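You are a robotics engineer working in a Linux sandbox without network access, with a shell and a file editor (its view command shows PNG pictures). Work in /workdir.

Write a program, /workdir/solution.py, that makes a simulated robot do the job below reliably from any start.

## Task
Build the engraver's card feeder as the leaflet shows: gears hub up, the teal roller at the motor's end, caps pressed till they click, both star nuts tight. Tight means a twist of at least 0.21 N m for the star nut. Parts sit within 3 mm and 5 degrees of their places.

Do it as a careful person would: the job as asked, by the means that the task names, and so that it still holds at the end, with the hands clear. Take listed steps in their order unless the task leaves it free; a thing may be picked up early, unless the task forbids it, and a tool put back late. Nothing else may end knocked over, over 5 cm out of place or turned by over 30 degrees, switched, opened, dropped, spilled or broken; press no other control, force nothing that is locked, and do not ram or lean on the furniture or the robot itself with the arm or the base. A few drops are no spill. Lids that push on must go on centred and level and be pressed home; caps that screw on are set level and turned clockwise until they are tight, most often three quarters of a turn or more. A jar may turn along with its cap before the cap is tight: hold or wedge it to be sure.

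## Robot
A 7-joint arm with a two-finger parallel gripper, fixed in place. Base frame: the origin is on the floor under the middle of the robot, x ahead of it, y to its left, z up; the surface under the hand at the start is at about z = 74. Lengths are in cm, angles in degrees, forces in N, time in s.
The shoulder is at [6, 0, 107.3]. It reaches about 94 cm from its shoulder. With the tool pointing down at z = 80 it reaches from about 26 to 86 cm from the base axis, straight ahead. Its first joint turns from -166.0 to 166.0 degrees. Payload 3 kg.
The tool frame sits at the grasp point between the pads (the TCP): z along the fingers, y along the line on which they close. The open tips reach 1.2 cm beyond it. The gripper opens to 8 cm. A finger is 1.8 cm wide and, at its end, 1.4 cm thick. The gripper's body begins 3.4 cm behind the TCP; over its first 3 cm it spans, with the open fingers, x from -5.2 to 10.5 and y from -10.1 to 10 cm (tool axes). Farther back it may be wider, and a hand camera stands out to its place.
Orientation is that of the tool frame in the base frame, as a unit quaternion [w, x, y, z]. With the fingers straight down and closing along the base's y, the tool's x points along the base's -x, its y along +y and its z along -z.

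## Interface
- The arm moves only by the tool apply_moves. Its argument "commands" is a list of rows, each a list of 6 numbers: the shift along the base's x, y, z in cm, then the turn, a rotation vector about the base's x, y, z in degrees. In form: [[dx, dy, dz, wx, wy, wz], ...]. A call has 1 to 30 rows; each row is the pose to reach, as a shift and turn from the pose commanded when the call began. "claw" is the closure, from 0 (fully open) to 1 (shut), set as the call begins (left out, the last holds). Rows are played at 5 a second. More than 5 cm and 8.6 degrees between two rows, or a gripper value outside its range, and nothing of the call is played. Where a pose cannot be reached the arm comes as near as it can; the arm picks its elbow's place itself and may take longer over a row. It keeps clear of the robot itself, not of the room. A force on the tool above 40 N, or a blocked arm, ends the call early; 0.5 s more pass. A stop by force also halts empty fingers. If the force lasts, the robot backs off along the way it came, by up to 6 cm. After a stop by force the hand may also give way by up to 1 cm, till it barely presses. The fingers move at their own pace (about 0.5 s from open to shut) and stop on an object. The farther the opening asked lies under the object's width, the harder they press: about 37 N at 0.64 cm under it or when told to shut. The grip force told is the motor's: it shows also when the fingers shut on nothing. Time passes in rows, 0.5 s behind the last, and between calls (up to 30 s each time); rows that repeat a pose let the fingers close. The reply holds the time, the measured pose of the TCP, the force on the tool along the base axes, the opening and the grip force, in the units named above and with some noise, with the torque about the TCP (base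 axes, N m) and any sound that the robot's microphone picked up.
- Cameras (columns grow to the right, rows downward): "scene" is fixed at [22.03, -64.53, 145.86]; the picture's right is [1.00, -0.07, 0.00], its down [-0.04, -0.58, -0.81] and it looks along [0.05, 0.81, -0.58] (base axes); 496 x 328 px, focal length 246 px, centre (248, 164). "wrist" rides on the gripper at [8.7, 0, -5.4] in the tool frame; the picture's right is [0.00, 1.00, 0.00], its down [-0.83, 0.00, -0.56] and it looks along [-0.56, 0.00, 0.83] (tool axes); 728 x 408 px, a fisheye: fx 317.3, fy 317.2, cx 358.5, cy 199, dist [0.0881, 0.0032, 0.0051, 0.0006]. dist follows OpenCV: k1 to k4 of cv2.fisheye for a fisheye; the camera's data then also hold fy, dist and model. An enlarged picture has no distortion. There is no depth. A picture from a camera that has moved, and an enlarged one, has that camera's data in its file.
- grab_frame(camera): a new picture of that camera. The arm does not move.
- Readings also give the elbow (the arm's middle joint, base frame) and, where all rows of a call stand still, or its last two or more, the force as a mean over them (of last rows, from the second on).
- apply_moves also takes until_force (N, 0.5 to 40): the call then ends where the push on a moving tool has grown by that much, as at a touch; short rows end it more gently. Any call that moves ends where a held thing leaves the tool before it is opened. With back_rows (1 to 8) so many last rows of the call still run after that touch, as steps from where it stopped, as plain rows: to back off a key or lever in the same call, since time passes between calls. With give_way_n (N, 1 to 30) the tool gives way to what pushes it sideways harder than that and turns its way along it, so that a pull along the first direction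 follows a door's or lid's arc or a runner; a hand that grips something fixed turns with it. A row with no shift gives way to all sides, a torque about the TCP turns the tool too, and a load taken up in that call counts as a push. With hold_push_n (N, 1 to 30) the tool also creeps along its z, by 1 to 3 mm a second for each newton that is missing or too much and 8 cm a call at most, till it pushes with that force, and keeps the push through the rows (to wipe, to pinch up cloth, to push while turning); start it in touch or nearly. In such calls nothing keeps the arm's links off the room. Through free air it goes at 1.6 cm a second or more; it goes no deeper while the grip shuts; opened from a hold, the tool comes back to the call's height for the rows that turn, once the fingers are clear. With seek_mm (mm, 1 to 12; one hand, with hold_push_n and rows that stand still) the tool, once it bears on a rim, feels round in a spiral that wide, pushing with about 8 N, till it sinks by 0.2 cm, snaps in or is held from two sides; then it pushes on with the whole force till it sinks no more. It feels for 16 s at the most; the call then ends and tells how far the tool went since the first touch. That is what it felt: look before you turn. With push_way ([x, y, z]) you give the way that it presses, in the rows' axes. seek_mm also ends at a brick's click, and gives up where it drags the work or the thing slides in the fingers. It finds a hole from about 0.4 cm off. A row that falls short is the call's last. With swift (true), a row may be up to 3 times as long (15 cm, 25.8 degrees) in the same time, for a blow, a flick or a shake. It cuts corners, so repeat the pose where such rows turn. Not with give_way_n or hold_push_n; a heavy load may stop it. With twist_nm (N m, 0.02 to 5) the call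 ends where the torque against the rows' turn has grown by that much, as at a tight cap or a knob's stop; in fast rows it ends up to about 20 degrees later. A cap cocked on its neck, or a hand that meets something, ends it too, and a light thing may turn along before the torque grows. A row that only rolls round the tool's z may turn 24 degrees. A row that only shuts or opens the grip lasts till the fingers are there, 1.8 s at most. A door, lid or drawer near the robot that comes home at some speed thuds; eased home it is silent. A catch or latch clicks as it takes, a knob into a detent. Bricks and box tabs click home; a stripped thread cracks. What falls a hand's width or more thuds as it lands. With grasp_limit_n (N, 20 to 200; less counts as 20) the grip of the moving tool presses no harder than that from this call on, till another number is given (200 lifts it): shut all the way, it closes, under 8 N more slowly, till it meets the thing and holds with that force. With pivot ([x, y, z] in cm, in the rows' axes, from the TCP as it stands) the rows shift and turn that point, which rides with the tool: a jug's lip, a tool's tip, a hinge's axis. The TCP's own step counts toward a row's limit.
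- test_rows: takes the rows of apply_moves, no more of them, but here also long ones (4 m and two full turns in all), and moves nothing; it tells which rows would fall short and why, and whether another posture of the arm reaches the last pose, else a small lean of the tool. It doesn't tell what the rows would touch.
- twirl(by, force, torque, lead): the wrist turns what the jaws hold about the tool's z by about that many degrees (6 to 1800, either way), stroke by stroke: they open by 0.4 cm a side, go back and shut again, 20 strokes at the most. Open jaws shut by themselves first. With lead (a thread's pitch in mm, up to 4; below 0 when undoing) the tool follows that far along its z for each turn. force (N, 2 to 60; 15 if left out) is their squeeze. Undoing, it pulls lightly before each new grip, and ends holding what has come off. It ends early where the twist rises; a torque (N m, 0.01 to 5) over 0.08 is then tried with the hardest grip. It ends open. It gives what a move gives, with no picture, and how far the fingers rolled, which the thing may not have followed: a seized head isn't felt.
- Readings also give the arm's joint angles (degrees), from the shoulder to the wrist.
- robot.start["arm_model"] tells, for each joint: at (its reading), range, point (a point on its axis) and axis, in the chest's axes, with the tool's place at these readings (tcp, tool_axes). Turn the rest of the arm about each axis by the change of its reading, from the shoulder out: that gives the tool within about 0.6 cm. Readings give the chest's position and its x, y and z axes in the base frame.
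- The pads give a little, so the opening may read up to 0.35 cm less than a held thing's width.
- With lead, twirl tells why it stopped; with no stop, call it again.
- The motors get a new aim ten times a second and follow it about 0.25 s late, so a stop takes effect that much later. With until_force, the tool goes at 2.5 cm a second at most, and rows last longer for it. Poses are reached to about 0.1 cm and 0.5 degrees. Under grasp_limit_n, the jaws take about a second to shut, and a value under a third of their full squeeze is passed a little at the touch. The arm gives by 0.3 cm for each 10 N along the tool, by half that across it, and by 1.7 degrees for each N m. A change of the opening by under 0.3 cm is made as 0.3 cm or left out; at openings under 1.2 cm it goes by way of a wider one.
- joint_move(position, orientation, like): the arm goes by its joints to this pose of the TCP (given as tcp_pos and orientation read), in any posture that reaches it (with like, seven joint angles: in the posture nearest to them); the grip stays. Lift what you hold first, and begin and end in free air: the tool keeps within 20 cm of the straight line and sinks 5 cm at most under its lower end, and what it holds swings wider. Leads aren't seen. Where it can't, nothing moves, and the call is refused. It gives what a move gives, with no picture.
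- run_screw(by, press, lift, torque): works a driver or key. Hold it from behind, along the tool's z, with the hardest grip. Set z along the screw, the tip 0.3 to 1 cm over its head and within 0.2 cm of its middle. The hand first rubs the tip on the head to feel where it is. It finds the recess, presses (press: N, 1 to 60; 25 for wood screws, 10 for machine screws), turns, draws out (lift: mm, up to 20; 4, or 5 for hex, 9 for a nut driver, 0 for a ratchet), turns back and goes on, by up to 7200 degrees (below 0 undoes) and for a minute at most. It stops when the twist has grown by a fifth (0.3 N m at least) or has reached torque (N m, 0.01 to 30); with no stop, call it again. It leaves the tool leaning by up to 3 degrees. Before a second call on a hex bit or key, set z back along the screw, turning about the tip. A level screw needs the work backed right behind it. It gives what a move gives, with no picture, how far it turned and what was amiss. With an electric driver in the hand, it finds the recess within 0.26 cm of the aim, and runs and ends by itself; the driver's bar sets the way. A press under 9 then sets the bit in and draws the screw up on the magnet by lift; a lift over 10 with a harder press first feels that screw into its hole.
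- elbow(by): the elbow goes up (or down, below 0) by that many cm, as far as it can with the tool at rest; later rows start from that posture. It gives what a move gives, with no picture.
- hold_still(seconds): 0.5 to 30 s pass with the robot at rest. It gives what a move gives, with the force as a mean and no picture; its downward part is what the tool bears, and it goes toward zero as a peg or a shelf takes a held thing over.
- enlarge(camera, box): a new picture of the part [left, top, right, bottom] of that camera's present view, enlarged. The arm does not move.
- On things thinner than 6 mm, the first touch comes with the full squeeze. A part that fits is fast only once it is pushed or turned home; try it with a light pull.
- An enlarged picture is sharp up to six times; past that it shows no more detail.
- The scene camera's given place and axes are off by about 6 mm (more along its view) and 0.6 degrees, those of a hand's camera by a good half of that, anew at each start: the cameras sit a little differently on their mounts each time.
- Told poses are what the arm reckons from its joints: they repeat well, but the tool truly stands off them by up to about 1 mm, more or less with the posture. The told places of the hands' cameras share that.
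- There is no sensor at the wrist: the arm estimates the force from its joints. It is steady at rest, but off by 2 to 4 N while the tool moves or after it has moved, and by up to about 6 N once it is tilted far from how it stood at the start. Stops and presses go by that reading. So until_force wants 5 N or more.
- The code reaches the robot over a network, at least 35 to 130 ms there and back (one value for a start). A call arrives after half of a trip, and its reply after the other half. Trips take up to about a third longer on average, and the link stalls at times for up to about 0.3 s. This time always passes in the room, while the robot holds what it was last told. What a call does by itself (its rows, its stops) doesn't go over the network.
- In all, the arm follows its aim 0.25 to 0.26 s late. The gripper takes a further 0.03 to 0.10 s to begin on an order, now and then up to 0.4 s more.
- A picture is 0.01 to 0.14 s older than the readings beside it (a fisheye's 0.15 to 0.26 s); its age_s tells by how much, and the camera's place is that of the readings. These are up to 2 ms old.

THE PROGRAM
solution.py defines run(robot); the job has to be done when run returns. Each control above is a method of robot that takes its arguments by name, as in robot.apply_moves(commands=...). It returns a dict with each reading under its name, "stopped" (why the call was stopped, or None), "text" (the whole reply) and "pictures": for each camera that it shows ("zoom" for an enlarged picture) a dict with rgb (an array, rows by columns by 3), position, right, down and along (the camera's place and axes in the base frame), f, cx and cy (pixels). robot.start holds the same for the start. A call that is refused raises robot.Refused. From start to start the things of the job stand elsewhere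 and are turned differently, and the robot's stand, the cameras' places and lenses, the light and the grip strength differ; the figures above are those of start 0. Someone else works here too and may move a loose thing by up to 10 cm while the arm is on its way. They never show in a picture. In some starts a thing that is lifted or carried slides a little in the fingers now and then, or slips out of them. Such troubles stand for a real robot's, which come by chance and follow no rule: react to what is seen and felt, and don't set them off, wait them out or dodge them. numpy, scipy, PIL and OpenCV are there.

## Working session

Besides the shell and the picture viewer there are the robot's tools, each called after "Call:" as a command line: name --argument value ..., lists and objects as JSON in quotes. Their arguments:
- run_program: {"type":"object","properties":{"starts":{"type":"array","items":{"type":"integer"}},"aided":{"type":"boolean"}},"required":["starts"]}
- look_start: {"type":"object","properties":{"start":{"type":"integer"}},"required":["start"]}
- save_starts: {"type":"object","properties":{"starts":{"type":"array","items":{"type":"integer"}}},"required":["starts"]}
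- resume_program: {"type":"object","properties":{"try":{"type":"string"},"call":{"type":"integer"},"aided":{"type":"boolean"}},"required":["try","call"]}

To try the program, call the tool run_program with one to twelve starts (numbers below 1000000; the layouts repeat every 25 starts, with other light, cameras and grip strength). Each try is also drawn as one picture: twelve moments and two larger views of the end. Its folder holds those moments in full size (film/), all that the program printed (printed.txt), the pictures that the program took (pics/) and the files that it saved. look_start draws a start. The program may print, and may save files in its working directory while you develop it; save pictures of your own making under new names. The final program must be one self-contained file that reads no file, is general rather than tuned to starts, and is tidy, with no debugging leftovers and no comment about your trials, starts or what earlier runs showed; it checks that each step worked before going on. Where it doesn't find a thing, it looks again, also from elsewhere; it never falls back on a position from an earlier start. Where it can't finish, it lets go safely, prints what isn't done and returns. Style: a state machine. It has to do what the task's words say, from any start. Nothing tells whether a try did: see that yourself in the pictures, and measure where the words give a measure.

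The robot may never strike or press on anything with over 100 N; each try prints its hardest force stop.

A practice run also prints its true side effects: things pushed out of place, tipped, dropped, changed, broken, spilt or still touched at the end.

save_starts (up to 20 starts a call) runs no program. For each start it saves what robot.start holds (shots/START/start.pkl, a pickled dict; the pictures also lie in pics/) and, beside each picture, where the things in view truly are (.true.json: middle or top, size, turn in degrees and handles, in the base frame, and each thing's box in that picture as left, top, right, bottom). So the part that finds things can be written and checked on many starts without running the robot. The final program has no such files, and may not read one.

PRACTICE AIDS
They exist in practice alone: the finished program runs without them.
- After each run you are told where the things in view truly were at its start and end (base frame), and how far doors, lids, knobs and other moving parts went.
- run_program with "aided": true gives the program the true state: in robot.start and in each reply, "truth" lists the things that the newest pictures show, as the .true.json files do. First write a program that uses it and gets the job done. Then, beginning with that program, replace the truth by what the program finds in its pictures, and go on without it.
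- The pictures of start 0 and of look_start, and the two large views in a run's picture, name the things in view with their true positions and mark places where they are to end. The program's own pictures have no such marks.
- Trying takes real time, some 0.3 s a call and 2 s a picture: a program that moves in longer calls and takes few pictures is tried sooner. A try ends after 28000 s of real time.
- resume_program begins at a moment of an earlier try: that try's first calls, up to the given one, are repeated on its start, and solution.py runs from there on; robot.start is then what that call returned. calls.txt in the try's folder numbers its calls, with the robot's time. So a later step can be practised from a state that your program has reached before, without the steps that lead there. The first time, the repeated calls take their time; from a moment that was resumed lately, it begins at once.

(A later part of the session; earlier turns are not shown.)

```bash
cd /workdir && wc -l src/*.py && cat build.sh
```

```text
  303 src/a_geom.py
  404 src/b_vision.py
  334 src/c_arm.py
  406 src/d_main.py
 1447 total
#!/bin/bash
# ./build.sh            -> clean solution.py ;  ./build.sh dev ["python line" ...] -> with dev patch
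cd /workdir
python3 - "$@" <<'P'
import sys
parts=[open(f'src/{n}.py').read().strip('\n') for n in ('a_geom','b_vision','c_arm','d_main')]
s='\n\n\n'.join(parts)+'\n'
if len(sys.argv)>1:
    s+=open('tmp/dev.py').read()
    for a in sys.argv[2:]:
        if '@' in a and '=' not in a:
            import pickle
            run,call=a.split('@'); f=open(f'runs/{run}/snaps.pkl','rb'); ds=[]
            try:
                while True: ds.append(pickle.load(f))
            except EOFError: pass
            d=[d for d in ds if d['call']==int(call)][0]; print('resume at',d['state'],d['call'],'done',d['done'])
            s+=f"_RESUME='{pickle.dumps(d).hex()}'\n"
        elif a.endswith('.py'): s+=open(a).read()
        else: s+=a+'\n'
compile(s,'solution.py','exec'); open('solution.py','w').write(s)
P
```

```bash
cd /workdir && cat src/a_geom.py
```

```text
"""Builds the engraver's card feeder in the order of its leaflet.

All seeing is done with the wrist camera: colours tell roughly where things are, and models of the
parts fitted to the edges of enlarged pictures tell exactly. Lengths are in cm, angles in degrees.
"""
from collections import Counter
from dataclasses import dataclass, field, replace
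from enum import Enum, auto
from functools import cached_property, lru_cache
from itertools import product

import cv2
import numpy as np
from scipy.optimize import least_squares
from scipy.spatial.transform import Rotation

TABLE_Z = 74.0


# ---------------------------------------------------------------- poses (4 x 4 matrices)

def pose(place=(0, 0, 0), turn=(0, 0, 0)):
    matrix = np.eye(4)
    matrix[:3, :3] = Rotation.from_rotvec(np.array(turn, float), degrees=True).as_matrix()
    matrix[:3, 3] = place
    return matrix


def upright(place, yaw=0.0):
    return pose(place, (0, 0, yaw))


def shifted(matrix, shift):
    return pose(shift) @ matrix


def raised(matrix, height):
    return shifted(matrix, (0, 0, height))


def inverse(matrix):
    return np.linalg.inv(matrix)


def mapped(matrix, points):
    return np.asarray(points, float) @ matrix[:3, :3].T + matrix[:3, 3]


def place_of(matrix):
    return matrix[:3, 3].copy()


def turn_of(matrix):
    return Rotation.from_matrix(matrix[:3, :3]).as_rotvec(degrees=True)


def yaw_of(matrix):
    return np.degrees(np.arctan2(matrix[1, 0], matrix[0, 0]))


def lean_of(matrix):
    return np.degrees(np.arccos(np.clip(matrix[2, 2], -1, 1)))


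def apart(first, second):
    """Distance between the origins of two poses, seen from above."""
    return np.linalg.norm(first[:2, 3] - second[:2, 3])


def wrapped(angle, period=360.0):
    return (angle + period / 2) % period - period / 2


def unit(vectors):
    return vectors / (np.linalg.norm(vectors, axis=-1, keepdims=True) + 1e-12)


# ---------------------------------------------------------------- solids and their edges

def slab_span(origin, rays, low, high):
    rays = np.where(np.abs(rays) < 1e-9, 1e-9, rays)
    first, second = (low - origin) / rays, (high - origin) / rays
    return np.minimum(first, second), np.maximum(first, second)


@dataclass(frozen=True)
class Box:
    low: tuple
    high: tuple

    def span(self, origin, rays):
        """Where rays enter and leave the solid, in multiples of their length."""
        enter, leave = slab_span(origin, rays, np.array(self.low), np.array(self.high))
        return enter.max(1), leave.min(1)

    def skin(self):
        ticks = [np.linspace(a, b, int(np.ceil((b - a) / 0.6)) + 1) for a, b in zip(self.low, self.high)]
        points = np.stack(np.meshgrid(*ticks), -1).reshape(-1, 3)
        return points[((points == self.low) | (points == self.high)).any(1)]


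@dataclass(frozen=True)
class Cylinder:
    radius: float
    bottom: float
    top: float
    x: float = 0.0
    y: float = 0.0

    def span(self, origin, rays):
        offset = origin[:2] - (self.x, self.y)
        square = (rays[:, :2] ** 2).sum(1) + 1e-12
        middle = -(rays[:, :2] @ offset) / square
        half = np.sqrt(np.maximum(middle ** 2 - (offset @ offset - self.radius ** 2) / square, 0))
        enter, leave = slab_span(origin[2], rays[:, 2], self.bottom, self.top)
        return np.maximum(enter, middle - half), np.minimum(leave, middle + half)

    def skin(self):
        heights = np.linspace(self.bottom, self.top, int(np.ceil((self.top - self.bottom) / 0.6)) + 1)
        count = int(6 + 10 * self.radius)
        return np.concatenate([ring(self.radius, z, self.x, self.y, count)[0] for z in heights])

    def sides(self, eye):
        """The two straight edges of the outline as it is seen from the eye."""
        away = eye[:2] - (self.x, self.y)
        spread = np.arccos(min(1.0, self.radius / (np.linalg.norm(away) + 1e-9)))
        edges = []
        for angle in np.arctan2(away[1], away[0]) + np.array([-spread, spread]):
            x, y = self.x + self.radius * np.cos(angle), self.y + self.radius * np.sin(angle)
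            edges.append(line((x, y, self.bottom), (x, y, self.top), 0.25))
        return edges


def ring(radius, z, x=0.0, y=0.0, count=36):
    """Points on a level circle and the tangents there."""
    angle = np.arange(count) * 2 * np.pi / count
    return (np.c_[x + radius * np.cos(angle), y + radius * np.sin(angle), np.full(count, z)],
            np.c_[-np.sin(angle), np.cos(angle), np.zeros(count)])


def line(start, end, spacing=0.4):
    start, way = np.array(start, float), np.subtract(end, start)
    count = max(2, int(np.linalg.norm(way) / spacing))
    return start + np.outer((np.arange(count) + 0.5) / count, way), np.tile(unit(way), (count, 1))


def outline(corners, z, spacing=0.4):
    return [line((*a, z), (*b, z), spacing) for a, b in zip(corners, np.roll(corners, -1, 0))]


def rectangle(half_x, half_y, z):
    return outline([(-half_x, -half_y), (half_x, -half_y), (half_x, half_y), (-half_x, half_y)], z)


def hidden(eye, points, solids):
    """Which of the points lie behind one of the solids."""
    rays = points - eye
    length = np.linalg.norm(rays, axis=1)
    behind = np.zeros(len(points), bool)
    for solid in solids:
        enter, leave = solid.span(eye, rays)
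        behind |= (np.minimum(leave, 1) - np.maximum(enter, 0)) * length > 0.05
    return behind


@dataclass(eq=False)
class Shape:
    """A kind of thing. Its origin is the middle of its underside; a loose part's bore runs along z."""
    name: str
    colour: str
    height: float
    width: float                 # between the jaws
    solids: list
    creases: list                # edges that are the same from wherever they are seen
    rounds: list = field(default_factory=list)
    grip_z: float = 0.0          # height of the finger tips over the underside when it is gripped
    period: float = 0.0          # turn about z after which it looks the same; 0 if it is round
    reversible: bool = True      # either end may be up
    teeth: list = field(default_factory=list)    # edges that are smooth only in a coarse picture

    def edges(self, eye):
        pieces = self.creases + [side for cylinder in self.rounds for side in cylinder.sides(eye)]
        return np.concatenate([p[0] for p in pieces]), np.concatenate([p[1] for p in pieces])

    @cached_property
    def skin(self):
        return np.concatenate([solid.skin() for solid in self.solids])


@dataclass(eq=False)
class Thing:
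    shape: Shape
    pose: np.ndarray
    score: float = 1.0

    def skin(self):
        return mapped(self.pose, self.shape.skin)

    def middle(self):
        return mapped(self.pose, (0, 0, self.shape.height / 2))

    def tipped(self):
        return lean_of(self.pose) > 45


# ---------------------------------------------------------------- the kit

def gear(name, colour, radius):
    solids = [Cylinder(radius, 0, 0.9), Cylinder(0.7, 0.9, 1.3)]
    creases = [ring(0.343, 1.3), ring(0.7, 1.3, count=48), ring(0.7, 0.9, count=24), ring(0.343, 0)]
    teeth = [ring(radius + 0.03, z, count=48) for z in (0, 0.9)]
    return Shape(name, colour, 1.3, 2 * radius, solids, creases, grip_z=0.25, reversible=False, teeth=teeth)


def roller(name, colour, radius, core):
    tyre = Cylinder(radius, 0.1, 2.1)
    creases = [ring(r, z) for r, z in ((0.343, 0), (core, 0), (radius, 0.1), (radius, 2.1), (core, 2.2), (0.343, 2.2))]
    return Shape(name, colour, 2.2, 2 * radius, [tyre, Cylinder(core, 0, 2.2)], creases, [tyre], 0.8)


def star_nut():
    profile = ((-22, 1.32), (-8, 1.59), (0, 1.604), (8, 1.59), (22, 1.32), (30, 1.305))
    corners = [(r * np.cos(np.radians(lobe + a)), r * np.sin(np.radians(lobe + a)))
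               for lobe in range(0, 360, 60) for a, r in profile]
    creases = outline(corners, 1.5) + [ring(0.433, 1.5)]
    return Shape("star nut", "dark", 1.5, 3.0, [Cylinder(1.55, 0, 1.5)], creases, grip_z=0.55, period=60)


def plate(name, colour, half_width, height, holes, period):
    creases = rectangle(10.195, half_width, height) + [ring(r, height, x, y, 20) for x, y, r in holes]
    solid = Box((-10.2, -half_width, 0), (10.2, half_width, height))
    return Shape(name, colour, height, 2 * half_width, [solid], creases, grip_z=-0.25, period=period)


BACK_ROW, FRONT_ROW = -0.68, -3.28
SHAFTS, IDLER_PINS, POSTS = (-5.6, 0.0, 5.6), (-2.8, 2.8), (-9.0, 9.0)    # the motor's end comes first
BACK_TOP, FRONT_TOP, IDLER_TOP, POST_TOP = 6.95, 6.57, 2.7, 8.05
MOTOR = Box((-7.6, 2.7, 1.2), (-4.1, 6.2, 4.55))


def chassis_shape():
    pins = [Cylinder(0.3, 1.2, top, x, y) for xs, y, top in
            ((SHAFTS, BACK_ROW, BACK_TOP), (SHAFTS, FRONT_ROW, FRONT_TOP), (IDLER_PINS, BACK_ROW, IDLER_TOP)) for x in xs]
    pins += [Cylinder(0.397, 2.8, POST_TOP, x, BACK_ROW) for x in POSTS]
    collars = [Cylinder(0.945, 1.2, 2.8, x, BACK_ROW) for x in POSTS]
    solids = [Box((-10.9, -6.16, 0), (10.9, 6.16, 1.2)), MOTOR, Box((-6.6, 1.3, 1.2), (-5.2, 2.7, 2.3))]
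    creases = rectangle(10.93, 6.19, 1.23) + [ring(p.radius - 0.105, p.top, p.x, p.y, 10) for p in pins]
    rounds = [Cylinder(p.radius, p.bottom + 0.3, p.top - 0.2, p.x, p.y) for p in pins]
    return Shape("chassis", "pale", POST_TOP, 12.5, solids + pins + collars, creases, rounds, period=360)


CHASSIS = chassis_shape()
DRIVE_GEAR = gear("drive gear", "pale", 1.55)
IDLER_GEAR = gear("idler gear", "green", 1.15)
DRIVE_ROLLER = roller("drive roller", "dark", 1.45, 1.07)
RED_ROLLER = roller("red roller", "red", 1.0, 0.62)
TEAL_ROLLER = roller("teal roller", "teal", 1.0, 0.62)
SLEEVE = Shape("spacer sleeve", "metal", 2.4, 1.6, [Cylinder(0.8, 0, 2.4)],
               [ring(r, z) for r in (0.453, 0.8) for z in (0, 2.4)], [Cylinder(0.8, 0, 2.4)], 1.0)
CAP = Shape("cap", "yellow", 1.4, 1.4, [Cylinder(0.7, 0, 1.2)],
            [ring(0.7, 0, count=48), ring(0.7, 1.2, count=48), ring(0.33, 0)], [Cylinder(0.7, 0, 1.2)], 0.35, reversible=False)
STAR_NUT = star_nut()
DECK = plate("deck", "navy", 2.74, 0.6, [(x, y, 0.385) for x in SHAFTS for y in (1.3, -1.3)]
             + [(x, 1.3, 0.48) for x in POSTS], 360)
BAR = plate("bearing bar", "orange", 1.1, 0.8, [(x, 0, 0.365) for x in SHAFTS] + [(x, 0, 0.46) for x in POSTS], 180)
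SMALL_PARTS = (DRIVE_GEAR, IDLER_GEAR, DRIVE_ROLLER, RED_ROLLER, TEAL_ROLLER, SLEEVE, CAP, STAR_NUT)
PLATES = (DECK, BAR)
REST = Shape("rest", "pale", 1.4, 12.6, [Box((x - 0.6, -4.7, 0), (x + 0.6, 10.7, 1.4)) for x in (-5.7, 5.7)], [])
LEAFLET = Shape("leaflet", "pale", 0.1, 42.0, [Box((0, -21, -0.1), (30, 21, 0))],
                outline([(0, -21), (29.7, -21), (29.7, 21), (0, 21)], 0, 0.6), period=360)
LEAFLET_STANCE = pose((0.3, 0, 0.42), (0, -60, 0))    # against a level frame on the table under its lower edge


@dataclass(eq=False)
class Job:
    """One part and its seat, in the frame of the chassis."""
    shape: Shape
    x: float
    y: float
    z: float
    pin_top: float

    def __str__(self):
        where = "at the motor's end" if self.x < 0 else "at the far end" if self.x > 0 else "in the middle"
        return self.shape.name if self.shape in PLATES else f"{self.shape.name} {where}"


def leaflet_jobs():
    def row(shape, xs, y, z, pin_top):
        return [Job(shape, x, y, z, pin_top) for x in xs]

    return (row(DRIVE_GEAR, SHAFTS, BACK_ROW, 1.3, BACK_TOP)
            + row(IDLER_GEAR, IDLER_PINS, BACK_ROW, 1.3, IDLER_TOP)
            + row(DECK, [0], (BACK_ROW + FRONT_ROW) / 2, 2.86, POST_TOP)
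            + row(DRIVE_ROLLER, SHAFTS, BACK_ROW, 3.46, BACK_TOP)
            + row(SLEEVE, POSTS, BACK_ROW, 3.46, POST_TOP)
            + row(TEAL_ROLLER, SHAFTS[:1], FRONT_ROW, 3.46, FRONT_TOP)
            + row(RED_ROLLER, SHAFTS[1:], FRONT_ROW, 3.46, FRONT_TOP)
            + row(CAP, SHAFTS, FRONT_ROW, 5.76, FRONT_TOP)
            + row(BAR, [0], BACK_ROW, 5.87, POST_TOP)
            + row(STAR_NUT, POSTS, BACK_ROW, 6.69, POST_TOP))
```

```bash
cd /workdir && cat src/c_arm.py
```

```text
# ---------------------------------------------------------------- the hand and the room it needs

SHOULDER = np.array([6.0, 0.0, 107.3])
TIP = 1.2                        # finger tips beyond the TCP
PAD = 0.45                       # from the tips to where the pads bear on a part
FULL_OPENING = 8.0
RELEASE_GAP = 0.6                # by which the jaws open to let go among the pins
TWISTS = (-123.0, 215.0)         # headings against the arm's azimuth that the last joint allows


def hand(place, heading, pitch=0.0):
    """A tool pose with the fingers down. At heading 0 the camera is on the -x side; a positive pitch lifts it."""
    return upright(place, heading) @ pose(turn=(0, 180 + pitch, 0))


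def heading_of(tool):
    return np.degrees(np.arctan2(-tool[0, 1], tool[1, 1]))


def azimuth_of(place):
    return np.degrees(np.arctan2(place[1] - SHOULDER[1], place[0] - SHOULDER[0]))


def radius_of(place):
    return np.linalg.norm(place[:2] - SHOULDER[:2])


def polar(radius, azimuth, z):
    return np.r_[SHOULDER[:2] + radius * np.array([np.cos(np.radians(azimuth)), np.sin(np.radians(azimuth))]), z]


def twist_of(tool):
    return wrapped(heading_of(tool) - azimuth_of(place_of(tool)) - np.mean(TWISTS)) + np.mean(TWISTS)


def reachable(tool):
    along = tool[:3, 2]
    to_shoulder = SHOULDER - (place_of(tool) - 21.04 * along)
    stretch = np.linalg.norm(to_shoulder - 8.8 * unit(to_shoulder - (to_shoulder @ along) * along))
    return stretch < 70.7 and radius_of(place_of(tool)) > 27 and TWISTS[0] <= twist_of(tool) <= TWISTS[1]


@lru_cache(maxsize=None)
def fingers(opening):
    inner = opening / 2
    layers = ((0.93, 1.4, -0.9, TIP), (1.0, 2.0, -1.7, -0.9), (1.07, 2.65, -3.4, -1.7))
    boxes = [Box((-half, low, top), (half, low + thick, bottom))
             for half, thick, top, bottom in layers for low in (inner, -inner - thick)]
    return Shape("fingers", "dark", 0, opening, boxes, [])


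HAND_BODY = [Box((-2.2, -10.2, -6), (2.2, 10.2, -3.4)), Box((-3.2, -10.2, -13), (3.2, 10.2, -6)),
             Box((-5.2, -1.7, -13), (-2, 1.7, -4.3)), Box((2, -2.6, -13), (10.6, 2.6, -4.7)),
             Box((-6, -6, -26), (6, 6, -13))]


def lift_needed(tool, solids, points, beside, below=0.2):
    """How far the tool must rise for boxes that ride with it to clear the points by these margins."""
    local, margin = mapped(inverse(tool), points), np.array([beside, beside, below])
    lift = 0.0
    for box in solids:
        high_enough = local[points[:, 2] > lowest(tool, [box]) - beside - below]
        enter, leave = slab_span(high_enough, -tool[2, :3], box.low - margin, box.high + margin)
        enter, leave = enter.max(1), leave.min(1)
        lift = leave[enter < leave].max(initial=lift)
    return lift


def lowest(tool, solids):
    """The height of the lowest corner of boxes that ride with the tool."""
    up = tool[2, :3]
    return tool[2, 3] + min(np.minimum(up * box.low, up * box.high).sum() for box in solids)


def step_to(start, end):
    """The shift and the turn from one pose to another, as a row."""
    return np.r_[place_of(end) - place_of(start), turn_of(end @ inverse(start))]


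def stepped(start, step):
    return pose(place_of(start) + step[:3], step[3:]) @ shifted(start, -place_of(start))


def between(start, end, share):
    """A pose on the way from start to end, which leads round the robot and within the wrist's range."""
    ends = np.array([(radius_of(place_of(p)), azimuth_of(place_of(p)), p[2, 3], twist_of(p)) for p in (start, end)])
    radius, azimuth, z, twist = ends[0] + share * (ends[1] - ends[0])
    first, last = (upright((0, 0, 0), -heading_of(p)) @ shifted(p, -place_of(p)) for p in (start, end))
    return upright(polar(radius, azimuth, z), azimuth + twist) @ stepped(first, share * step_to(first, last))


def in_steps(corners, step, turn_step=7.5):
    """Poses along the corners, without the first, evenly spaced by at most the two steps."""
    legs = [step_to(a, b) for a, b in zip(corners, corners[1:])]
    marks = np.cumsum([0] + [max(np.linalg.norm(leg[:3]) / step, np.linalg.norm(leg[3:]) / turn_step, 1e-6) for leg in legs])
    spots = np.interp(np.linspace(0, marks[-1], int(np.ceil(marks[-1])) + 1)[1:-1], marks, np.arange(len(marks)))
    return [stepped(corners[int(spot)], spot % 1 * legs[int(spot)]) for spot in spots] + [corners[-1]]


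class Arm:
    """The robot's controls, in terms of tool poses."""

    def __init__(self, robot):
        self.robot = robot
        self.sounds = []
        self.note(robot.start)
        self.aim = self.tool                    # the commanded pose, from which rows are counted
        self.lens = robot.start["pictures"]["wrist"]
        self.mount = inverse(self.tool) @ camera_pose(self.lens)
        self.mount_error = np.eye(4)

    def note(self, reply):
        if reply.get("heard"):
            self.sounds.append(reply["heard"])
        w, x, y, z = reply["orientation"]
        self.tool = pose(reply["tcp_pos"], Rotation.from_quat([x, y, z, w]).as_rotvec(degrees=True))
        self.opening = reply["width"]
        self.reply = reply
        self.steady = False

    def follow(self, path, **options):
        """Plays the poses as rows. Tells whether the tool got to the last one."""
        for first in range(0, len(path), 22):
            chunk = path[first:first + 22]
            self.note(self.robot.apply_moves(commands=[step_to(self.aim, p).tolist() for p in chunk], **options))
            left = step_to(self.tool, chunk[-1])
            if self.reply["stopped"] or np.linalg.norm(left[:3]) > 1.5 or np.linalg.norm(left[3:]) > 3:
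                self.aim = self.tool
                return False
            under_load = np.linalg.norm(self.reply["contact_force"]) > 5
            self.aim = stepped(chunk[-1], (0.0 if under_load else -0.4) * left)
        return True

    def move(self, target, step=3.0, **options):
        return self.follow(in_steps([self.aim, target], step), **options)

    def jaws(self, opening, **options):
        self.follow([self.aim], claw=float(np.clip(1 - opening / FULL_OPENING, 0, 1)), **options)

    def twirl(self, turns, lead):
        """Screws down what is between the jaws, and leaves them open. Tells whether the twist rose."""
        self.note(self.robot.twirl(by=360 * turns, force=20, torque=0.2, lead=lead))
        self.aim = self.tool
        return bool(self.reply["stopped"])

    def unwind(self):
        """Turns the last joint away from its limits."""
        angle = self.reply["joint angles"][-1]
        self.move(self.aim @ pose(turn=(0, 0, np.clip(angle, -150, 60) - angle)))

    def aimed(self, point, distance, heading, pitch=0.0):
        """The tool pose that puts the point in the middle of the camera's view, at this distance."""
        tool = hand((0, 0, 0), heading, pitch)
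        return shifted(tool, point - mapped(tool @ self.mount, (0, 0, distance)))

    def look(self, points, screens=()):
        """An enlarged picture that just takes in the points."""
        if not self.steady:
            self.note(self.robot.hold_still(seconds=0.5))
            self.steady = True
        local = mapped(inverse(self.tool @ self.mount), points)
        flat = np.clip(local[:, :2] / np.maximum(local[:, 2:], 1.0), (-0.8, -0.75), (0.8, 0.75))
        middle, half = (flat.min(0) + flat.max(0)) / 2, max(0.55 * np.ptp(flat, axis=0).max(), 0.17)
        lens = self.lens
        matrix = np.array([[lens["f"], 0, lens["cx"]], [0, lens["fy"], lens["cy"]], [0, 0, 1]], float)
        ends = cv2.fisheye.distortPoints(np.array([[middle - (half, 0), middle + (half, 0)]]), matrix, np.array(lens["dist"], float))[0]
        row = np.clip(ends[:, 1].mean(), 10, lens["rgb"].shape[0] - 11)
        reply = self.robot.enlarge(camera="wrist", box=[int(ends[0, 0]), int(row - 8), int(ends[1, 0]), int(row + 8)])
        own = Thing(fingers(round(self.opening, 1)), self.tool)
        return View(reply["pictures"]["zoom"], self.mount_error, [own, *screens])


# ---------------------------------------------------------------- what is on the bench, and ways past it

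@dataclass(eq=False)
class Hold:
    """A part between the jaws, and its pose in the tool's frame."""
    shape: Shape
    local: np.ndarray

    def solids(self):
        corners = mapped(self.local, self.shape.skin)
        return [Box(tuple(corners.min(0)), tuple(corners.max(0)))]

    def tool_for(self, at):
        return at @ inverse(self.local)

    def swing(self):
        """The pitch of the hand at which the part is upright."""
        swing = np.degrees(np.arctan2(self.local[0, 2], -self.local[2, 2]))
        return wrapped(swing - 15, 180 if self.shape.reversible else 360) + 15


def hold_in(tool, thing):
    """How the thing sits once the jaws have closed on it and drawn it to their middle."""
    local = inverse(tool) @ thing.pose
    spin = np.degrees(np.arctan2(-local[1, 0], local[1, 1]))
    local = local @ upright((0, 0, 0), wrapped(spin, 180) if thing.shape in PLATES else spin)
    local[1, 3] = 0
    return Hold(thing.shape, local)


def awkwardness(tool):
    """Grows as the last joint nears its limits."""
    return ((twist_of(tool) - 40) / 200) ** 2 + max(0.0, abs(twist_of(tool) - 45) - 135) / 20


class Bench:
    def __init__(self):
        self.chassis = self.leaflet = self.rest = None
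        self.loose = []          # things that lie on the table
        self.fitted = []         # jobs whose parts sit on the chassis
        self.bare = []           # places where a part can be set down

    def seat(self, job):
        return self.chassis.pose @ pose((job.x, job.y, job.z))

    def on_chassis(self):
        return [Thing(job.shape, self.seat(job)) for job in self.fitted]

    def fixtures(self):
        return [thing for thing in (self.chassis, self.leaflet) if thing]

    def obstacles(self, but=None):
        things = self.fixtures() + ([self.rest] if self.rest else []) + self.on_chassis() + self.loose
        return np.concatenate([np.zeros((0, 3))] + [thing.skin() for thing in things if thing is not but])

    def route(self, start, end, solids, low):
        """Corners of a way from start to end that passes over whatever stands between."""
        points = self.obstacles()
        length = np.linalg.norm(place_of(end) - place_of(start)) / 1.5 + abs(twist_of(end) - twist_of(start)) / 7
        way = [between(start, end, share) for share in np.linspace(0, 1, int(length) + 2)]
        if low:
            way = [raised(p, min(start[2, 3], end[2, 3]) - p[2, 3]) for p in way]
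        lifts = np.array([max(lift_needed(p, solids, nearby(points, p), 1.2, 0.55), TABLE_Z + 1 - lowest(p, solids)) for p in way])
        lifts[[0, -1]] = np.maximum(lifts[[0, -1]], (start[2, 3] - way[0][2, 3], end[2, 3] - way[-1][2, 3]))
        steps = np.abs(np.arange(len(way))[:, None] - np.arange(len(way)))
        lifts = (lifts - 1.5 * np.maximum(steps - 1, 0)).max(1)
        return [start] + [raised(p, lift) for p, lift in zip(way, lifts)] + [end]

    def grasps(self, thing):
        """Tool poses in which the jaws can take the thing where it lies, the best first.

        A tipped part is best taken with the hand pitched so that it can then be turned upright.
        """
        shape, tipped = thing.shape, thing.tipped()
        points = nearby(self.obstacles(thing), thing.pose, 28)
        solids = fingers(gap_for(shape)).solids + HAND_BODY
        if 45 < lean_of(thing.pose) < 135:
            headings = np.degrees(np.arctan2(thing.pose[1, 2], thing.pose[0, 2])) + np.array([0, 180])
        else:
            headings = yaw_of(thing.pose) + np.arange(0, 360, min(shape.period, 180) or 10)
        grip_z = (shape.solids[0].bottom + shape.solids[0].top) / 2 if tipped else shape.grip_z + PAD
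        offsets = (2.8, -2.8, 7.9, -7.9) if shape in PLATES else (0.0,)
        options = []
        for pitch in (-28, -21, -14, -7, 0, 14, 28) if tipped else (0, -7, 7, -14, 14, -21, 21, -28, 28, 36):
            for heading, offset in product(headings, offsets):
                tool = hand(mapped(thing.pose, (offset, 0, grip_z)), heading, pitch) @ pose((0, 0, PAD - TIP))
                tool = raised(tool, max(0.0, TABLE_Z + 0.2 - lowest(tool, solids[:2])))
                if reachable(tool) and lowest(tool, HAND_BODY) > TABLE_Z + 0.6:
                    room = next((m for m in (1.2, 0.8, 0.5, 0.25, 0.05) if not lift_needed(tool, solids, points, m)), 0)
                    swing = hold_in(tool, thing).swing()
                    cost = abs(swing - 15 * tipped) / (3 if tipped else 7) + abs(offset) / 3 + awkwardness(tool) - 2 * room
                    options += [(cost, tool)] if room else []
            if len(options) > 12:
                break
        return [tool for _, tool in sorted(options, key=lambda option: option[0])]

    def placing(self, job, hold):
        """The best pose for the held part on its pin, as near to its seat as the hand allows, or None."""
        if not -30 < hold.swing() < 40 or lean_of(hold.local) < 135 or job.shape is STAR_NUT and abs(hold.swing()) > 2.5:
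            return None
        seat = self.seat(job)
        points = nearby(self.obstacles(), seat)
        solids = fingers(round(job.shape.width + RELEASE_GAP, 1)).solids + HAND_BODY
        highest = 0.0 if job.shape in (CAP, STAR_NUT) else job.pin_top - job.z - 0.45
        if job.shape in PLATES:
            highest = min(highest, BACK_TOP - job.z - 0.8)
        options = []
        for turn in range(0, 360, job.shape.period if job.shape in PLATES else 5):
            at = seat @ upright((0, 0, 0), turn)
            tool = hold.tool_for(at)
            if reachable(tool) and reachable(raised(tool, 8)):
                for room in (0.6, 0.4, 0.25, 0.12):
                    lift = lift_needed(tool, solids, points, room)
                    options += [(0.3 * lift + 0.25 / room + awkwardness(tool), raised(at, lift))] if lift <= highest else []
        return min(options, key=lambda option: option[0])[1] if options else None

    def over(self, point, opening, heading):
        """An upright tool pose with the finger tips at the point, with room around it and near this heading."""
        points = nearby(self.obstacles(), pose(point))
        solids = fingers(opening).solids + HAND_BODY

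        def cost(tool):
            turn = abs(wrapped(heading_of(tool) - heading))
            return 20 * lift_needed(tool, solids, points, 0.5, 0.0) + 3 * awkwardness(tool) + turn / 200

        return min((hand(point + (0, 0, TIP), heading + turn) for turn in range(0, 360, 10)), key=cost)

    def parking(self, hold, near):
        """A tool pose that sets the held part down on bare table, or None.

        The part is stood upright if the hand can be pitched so far, and else laid on its side.
        """
        solids = fingers(gap_for(hold.shape)).solids + HAND_BODY

        def fall(pitch):
            tool = hand((0, 0, 0), 0, pitch)
            return max(0.0, mapped(tool @ hold.local, hold.shape.skin)[:, 2].min() - lowest(tool, solids) + 0.15)

        def cost(pitch):
            tilt = abs(hold.swing() - pitch)
            return min(tilt / 25, 1.5 + abs(tilt - 90) / 10) + 2 * fall(pitch)

        pitch = min(range(-30, 62), key=cost)
        points = self.obstacles()
        for room, spot in product((6.0, 2.0), sorted(self.bare, key=lambda spot: np.linalg.norm(spot - near))):
            for twist in (90, -70, 45, -35, 0):
                tool = hand((0, 0, 0), azimuth_of(spot) + twist, pitch)
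                part = Thing(hold.shape, tool @ hold.local)
                tool = shifted(tool, spot - (*part.middle()[:2], part.skin()[:, 2].min() - fall(pitch) - 0.05))
                around = nearby(points, tool, 35)
                if not lift_needed(tool, hold.solids(), around, room, room) and not lift_needed(tool, solids, around, 2.0, 2.0):
                    return tool
        return None


def nearby(points, at, reach=22.0):
    return points[np.linalg.norm(points[:, :2] - at[:2, 3], axis=1) < reach]


def gap_for(shape):
    """The opening with which the jaws come down round a part."""
    return round(min(shape.width + 1.4, FULL_OPENING), 1)
```

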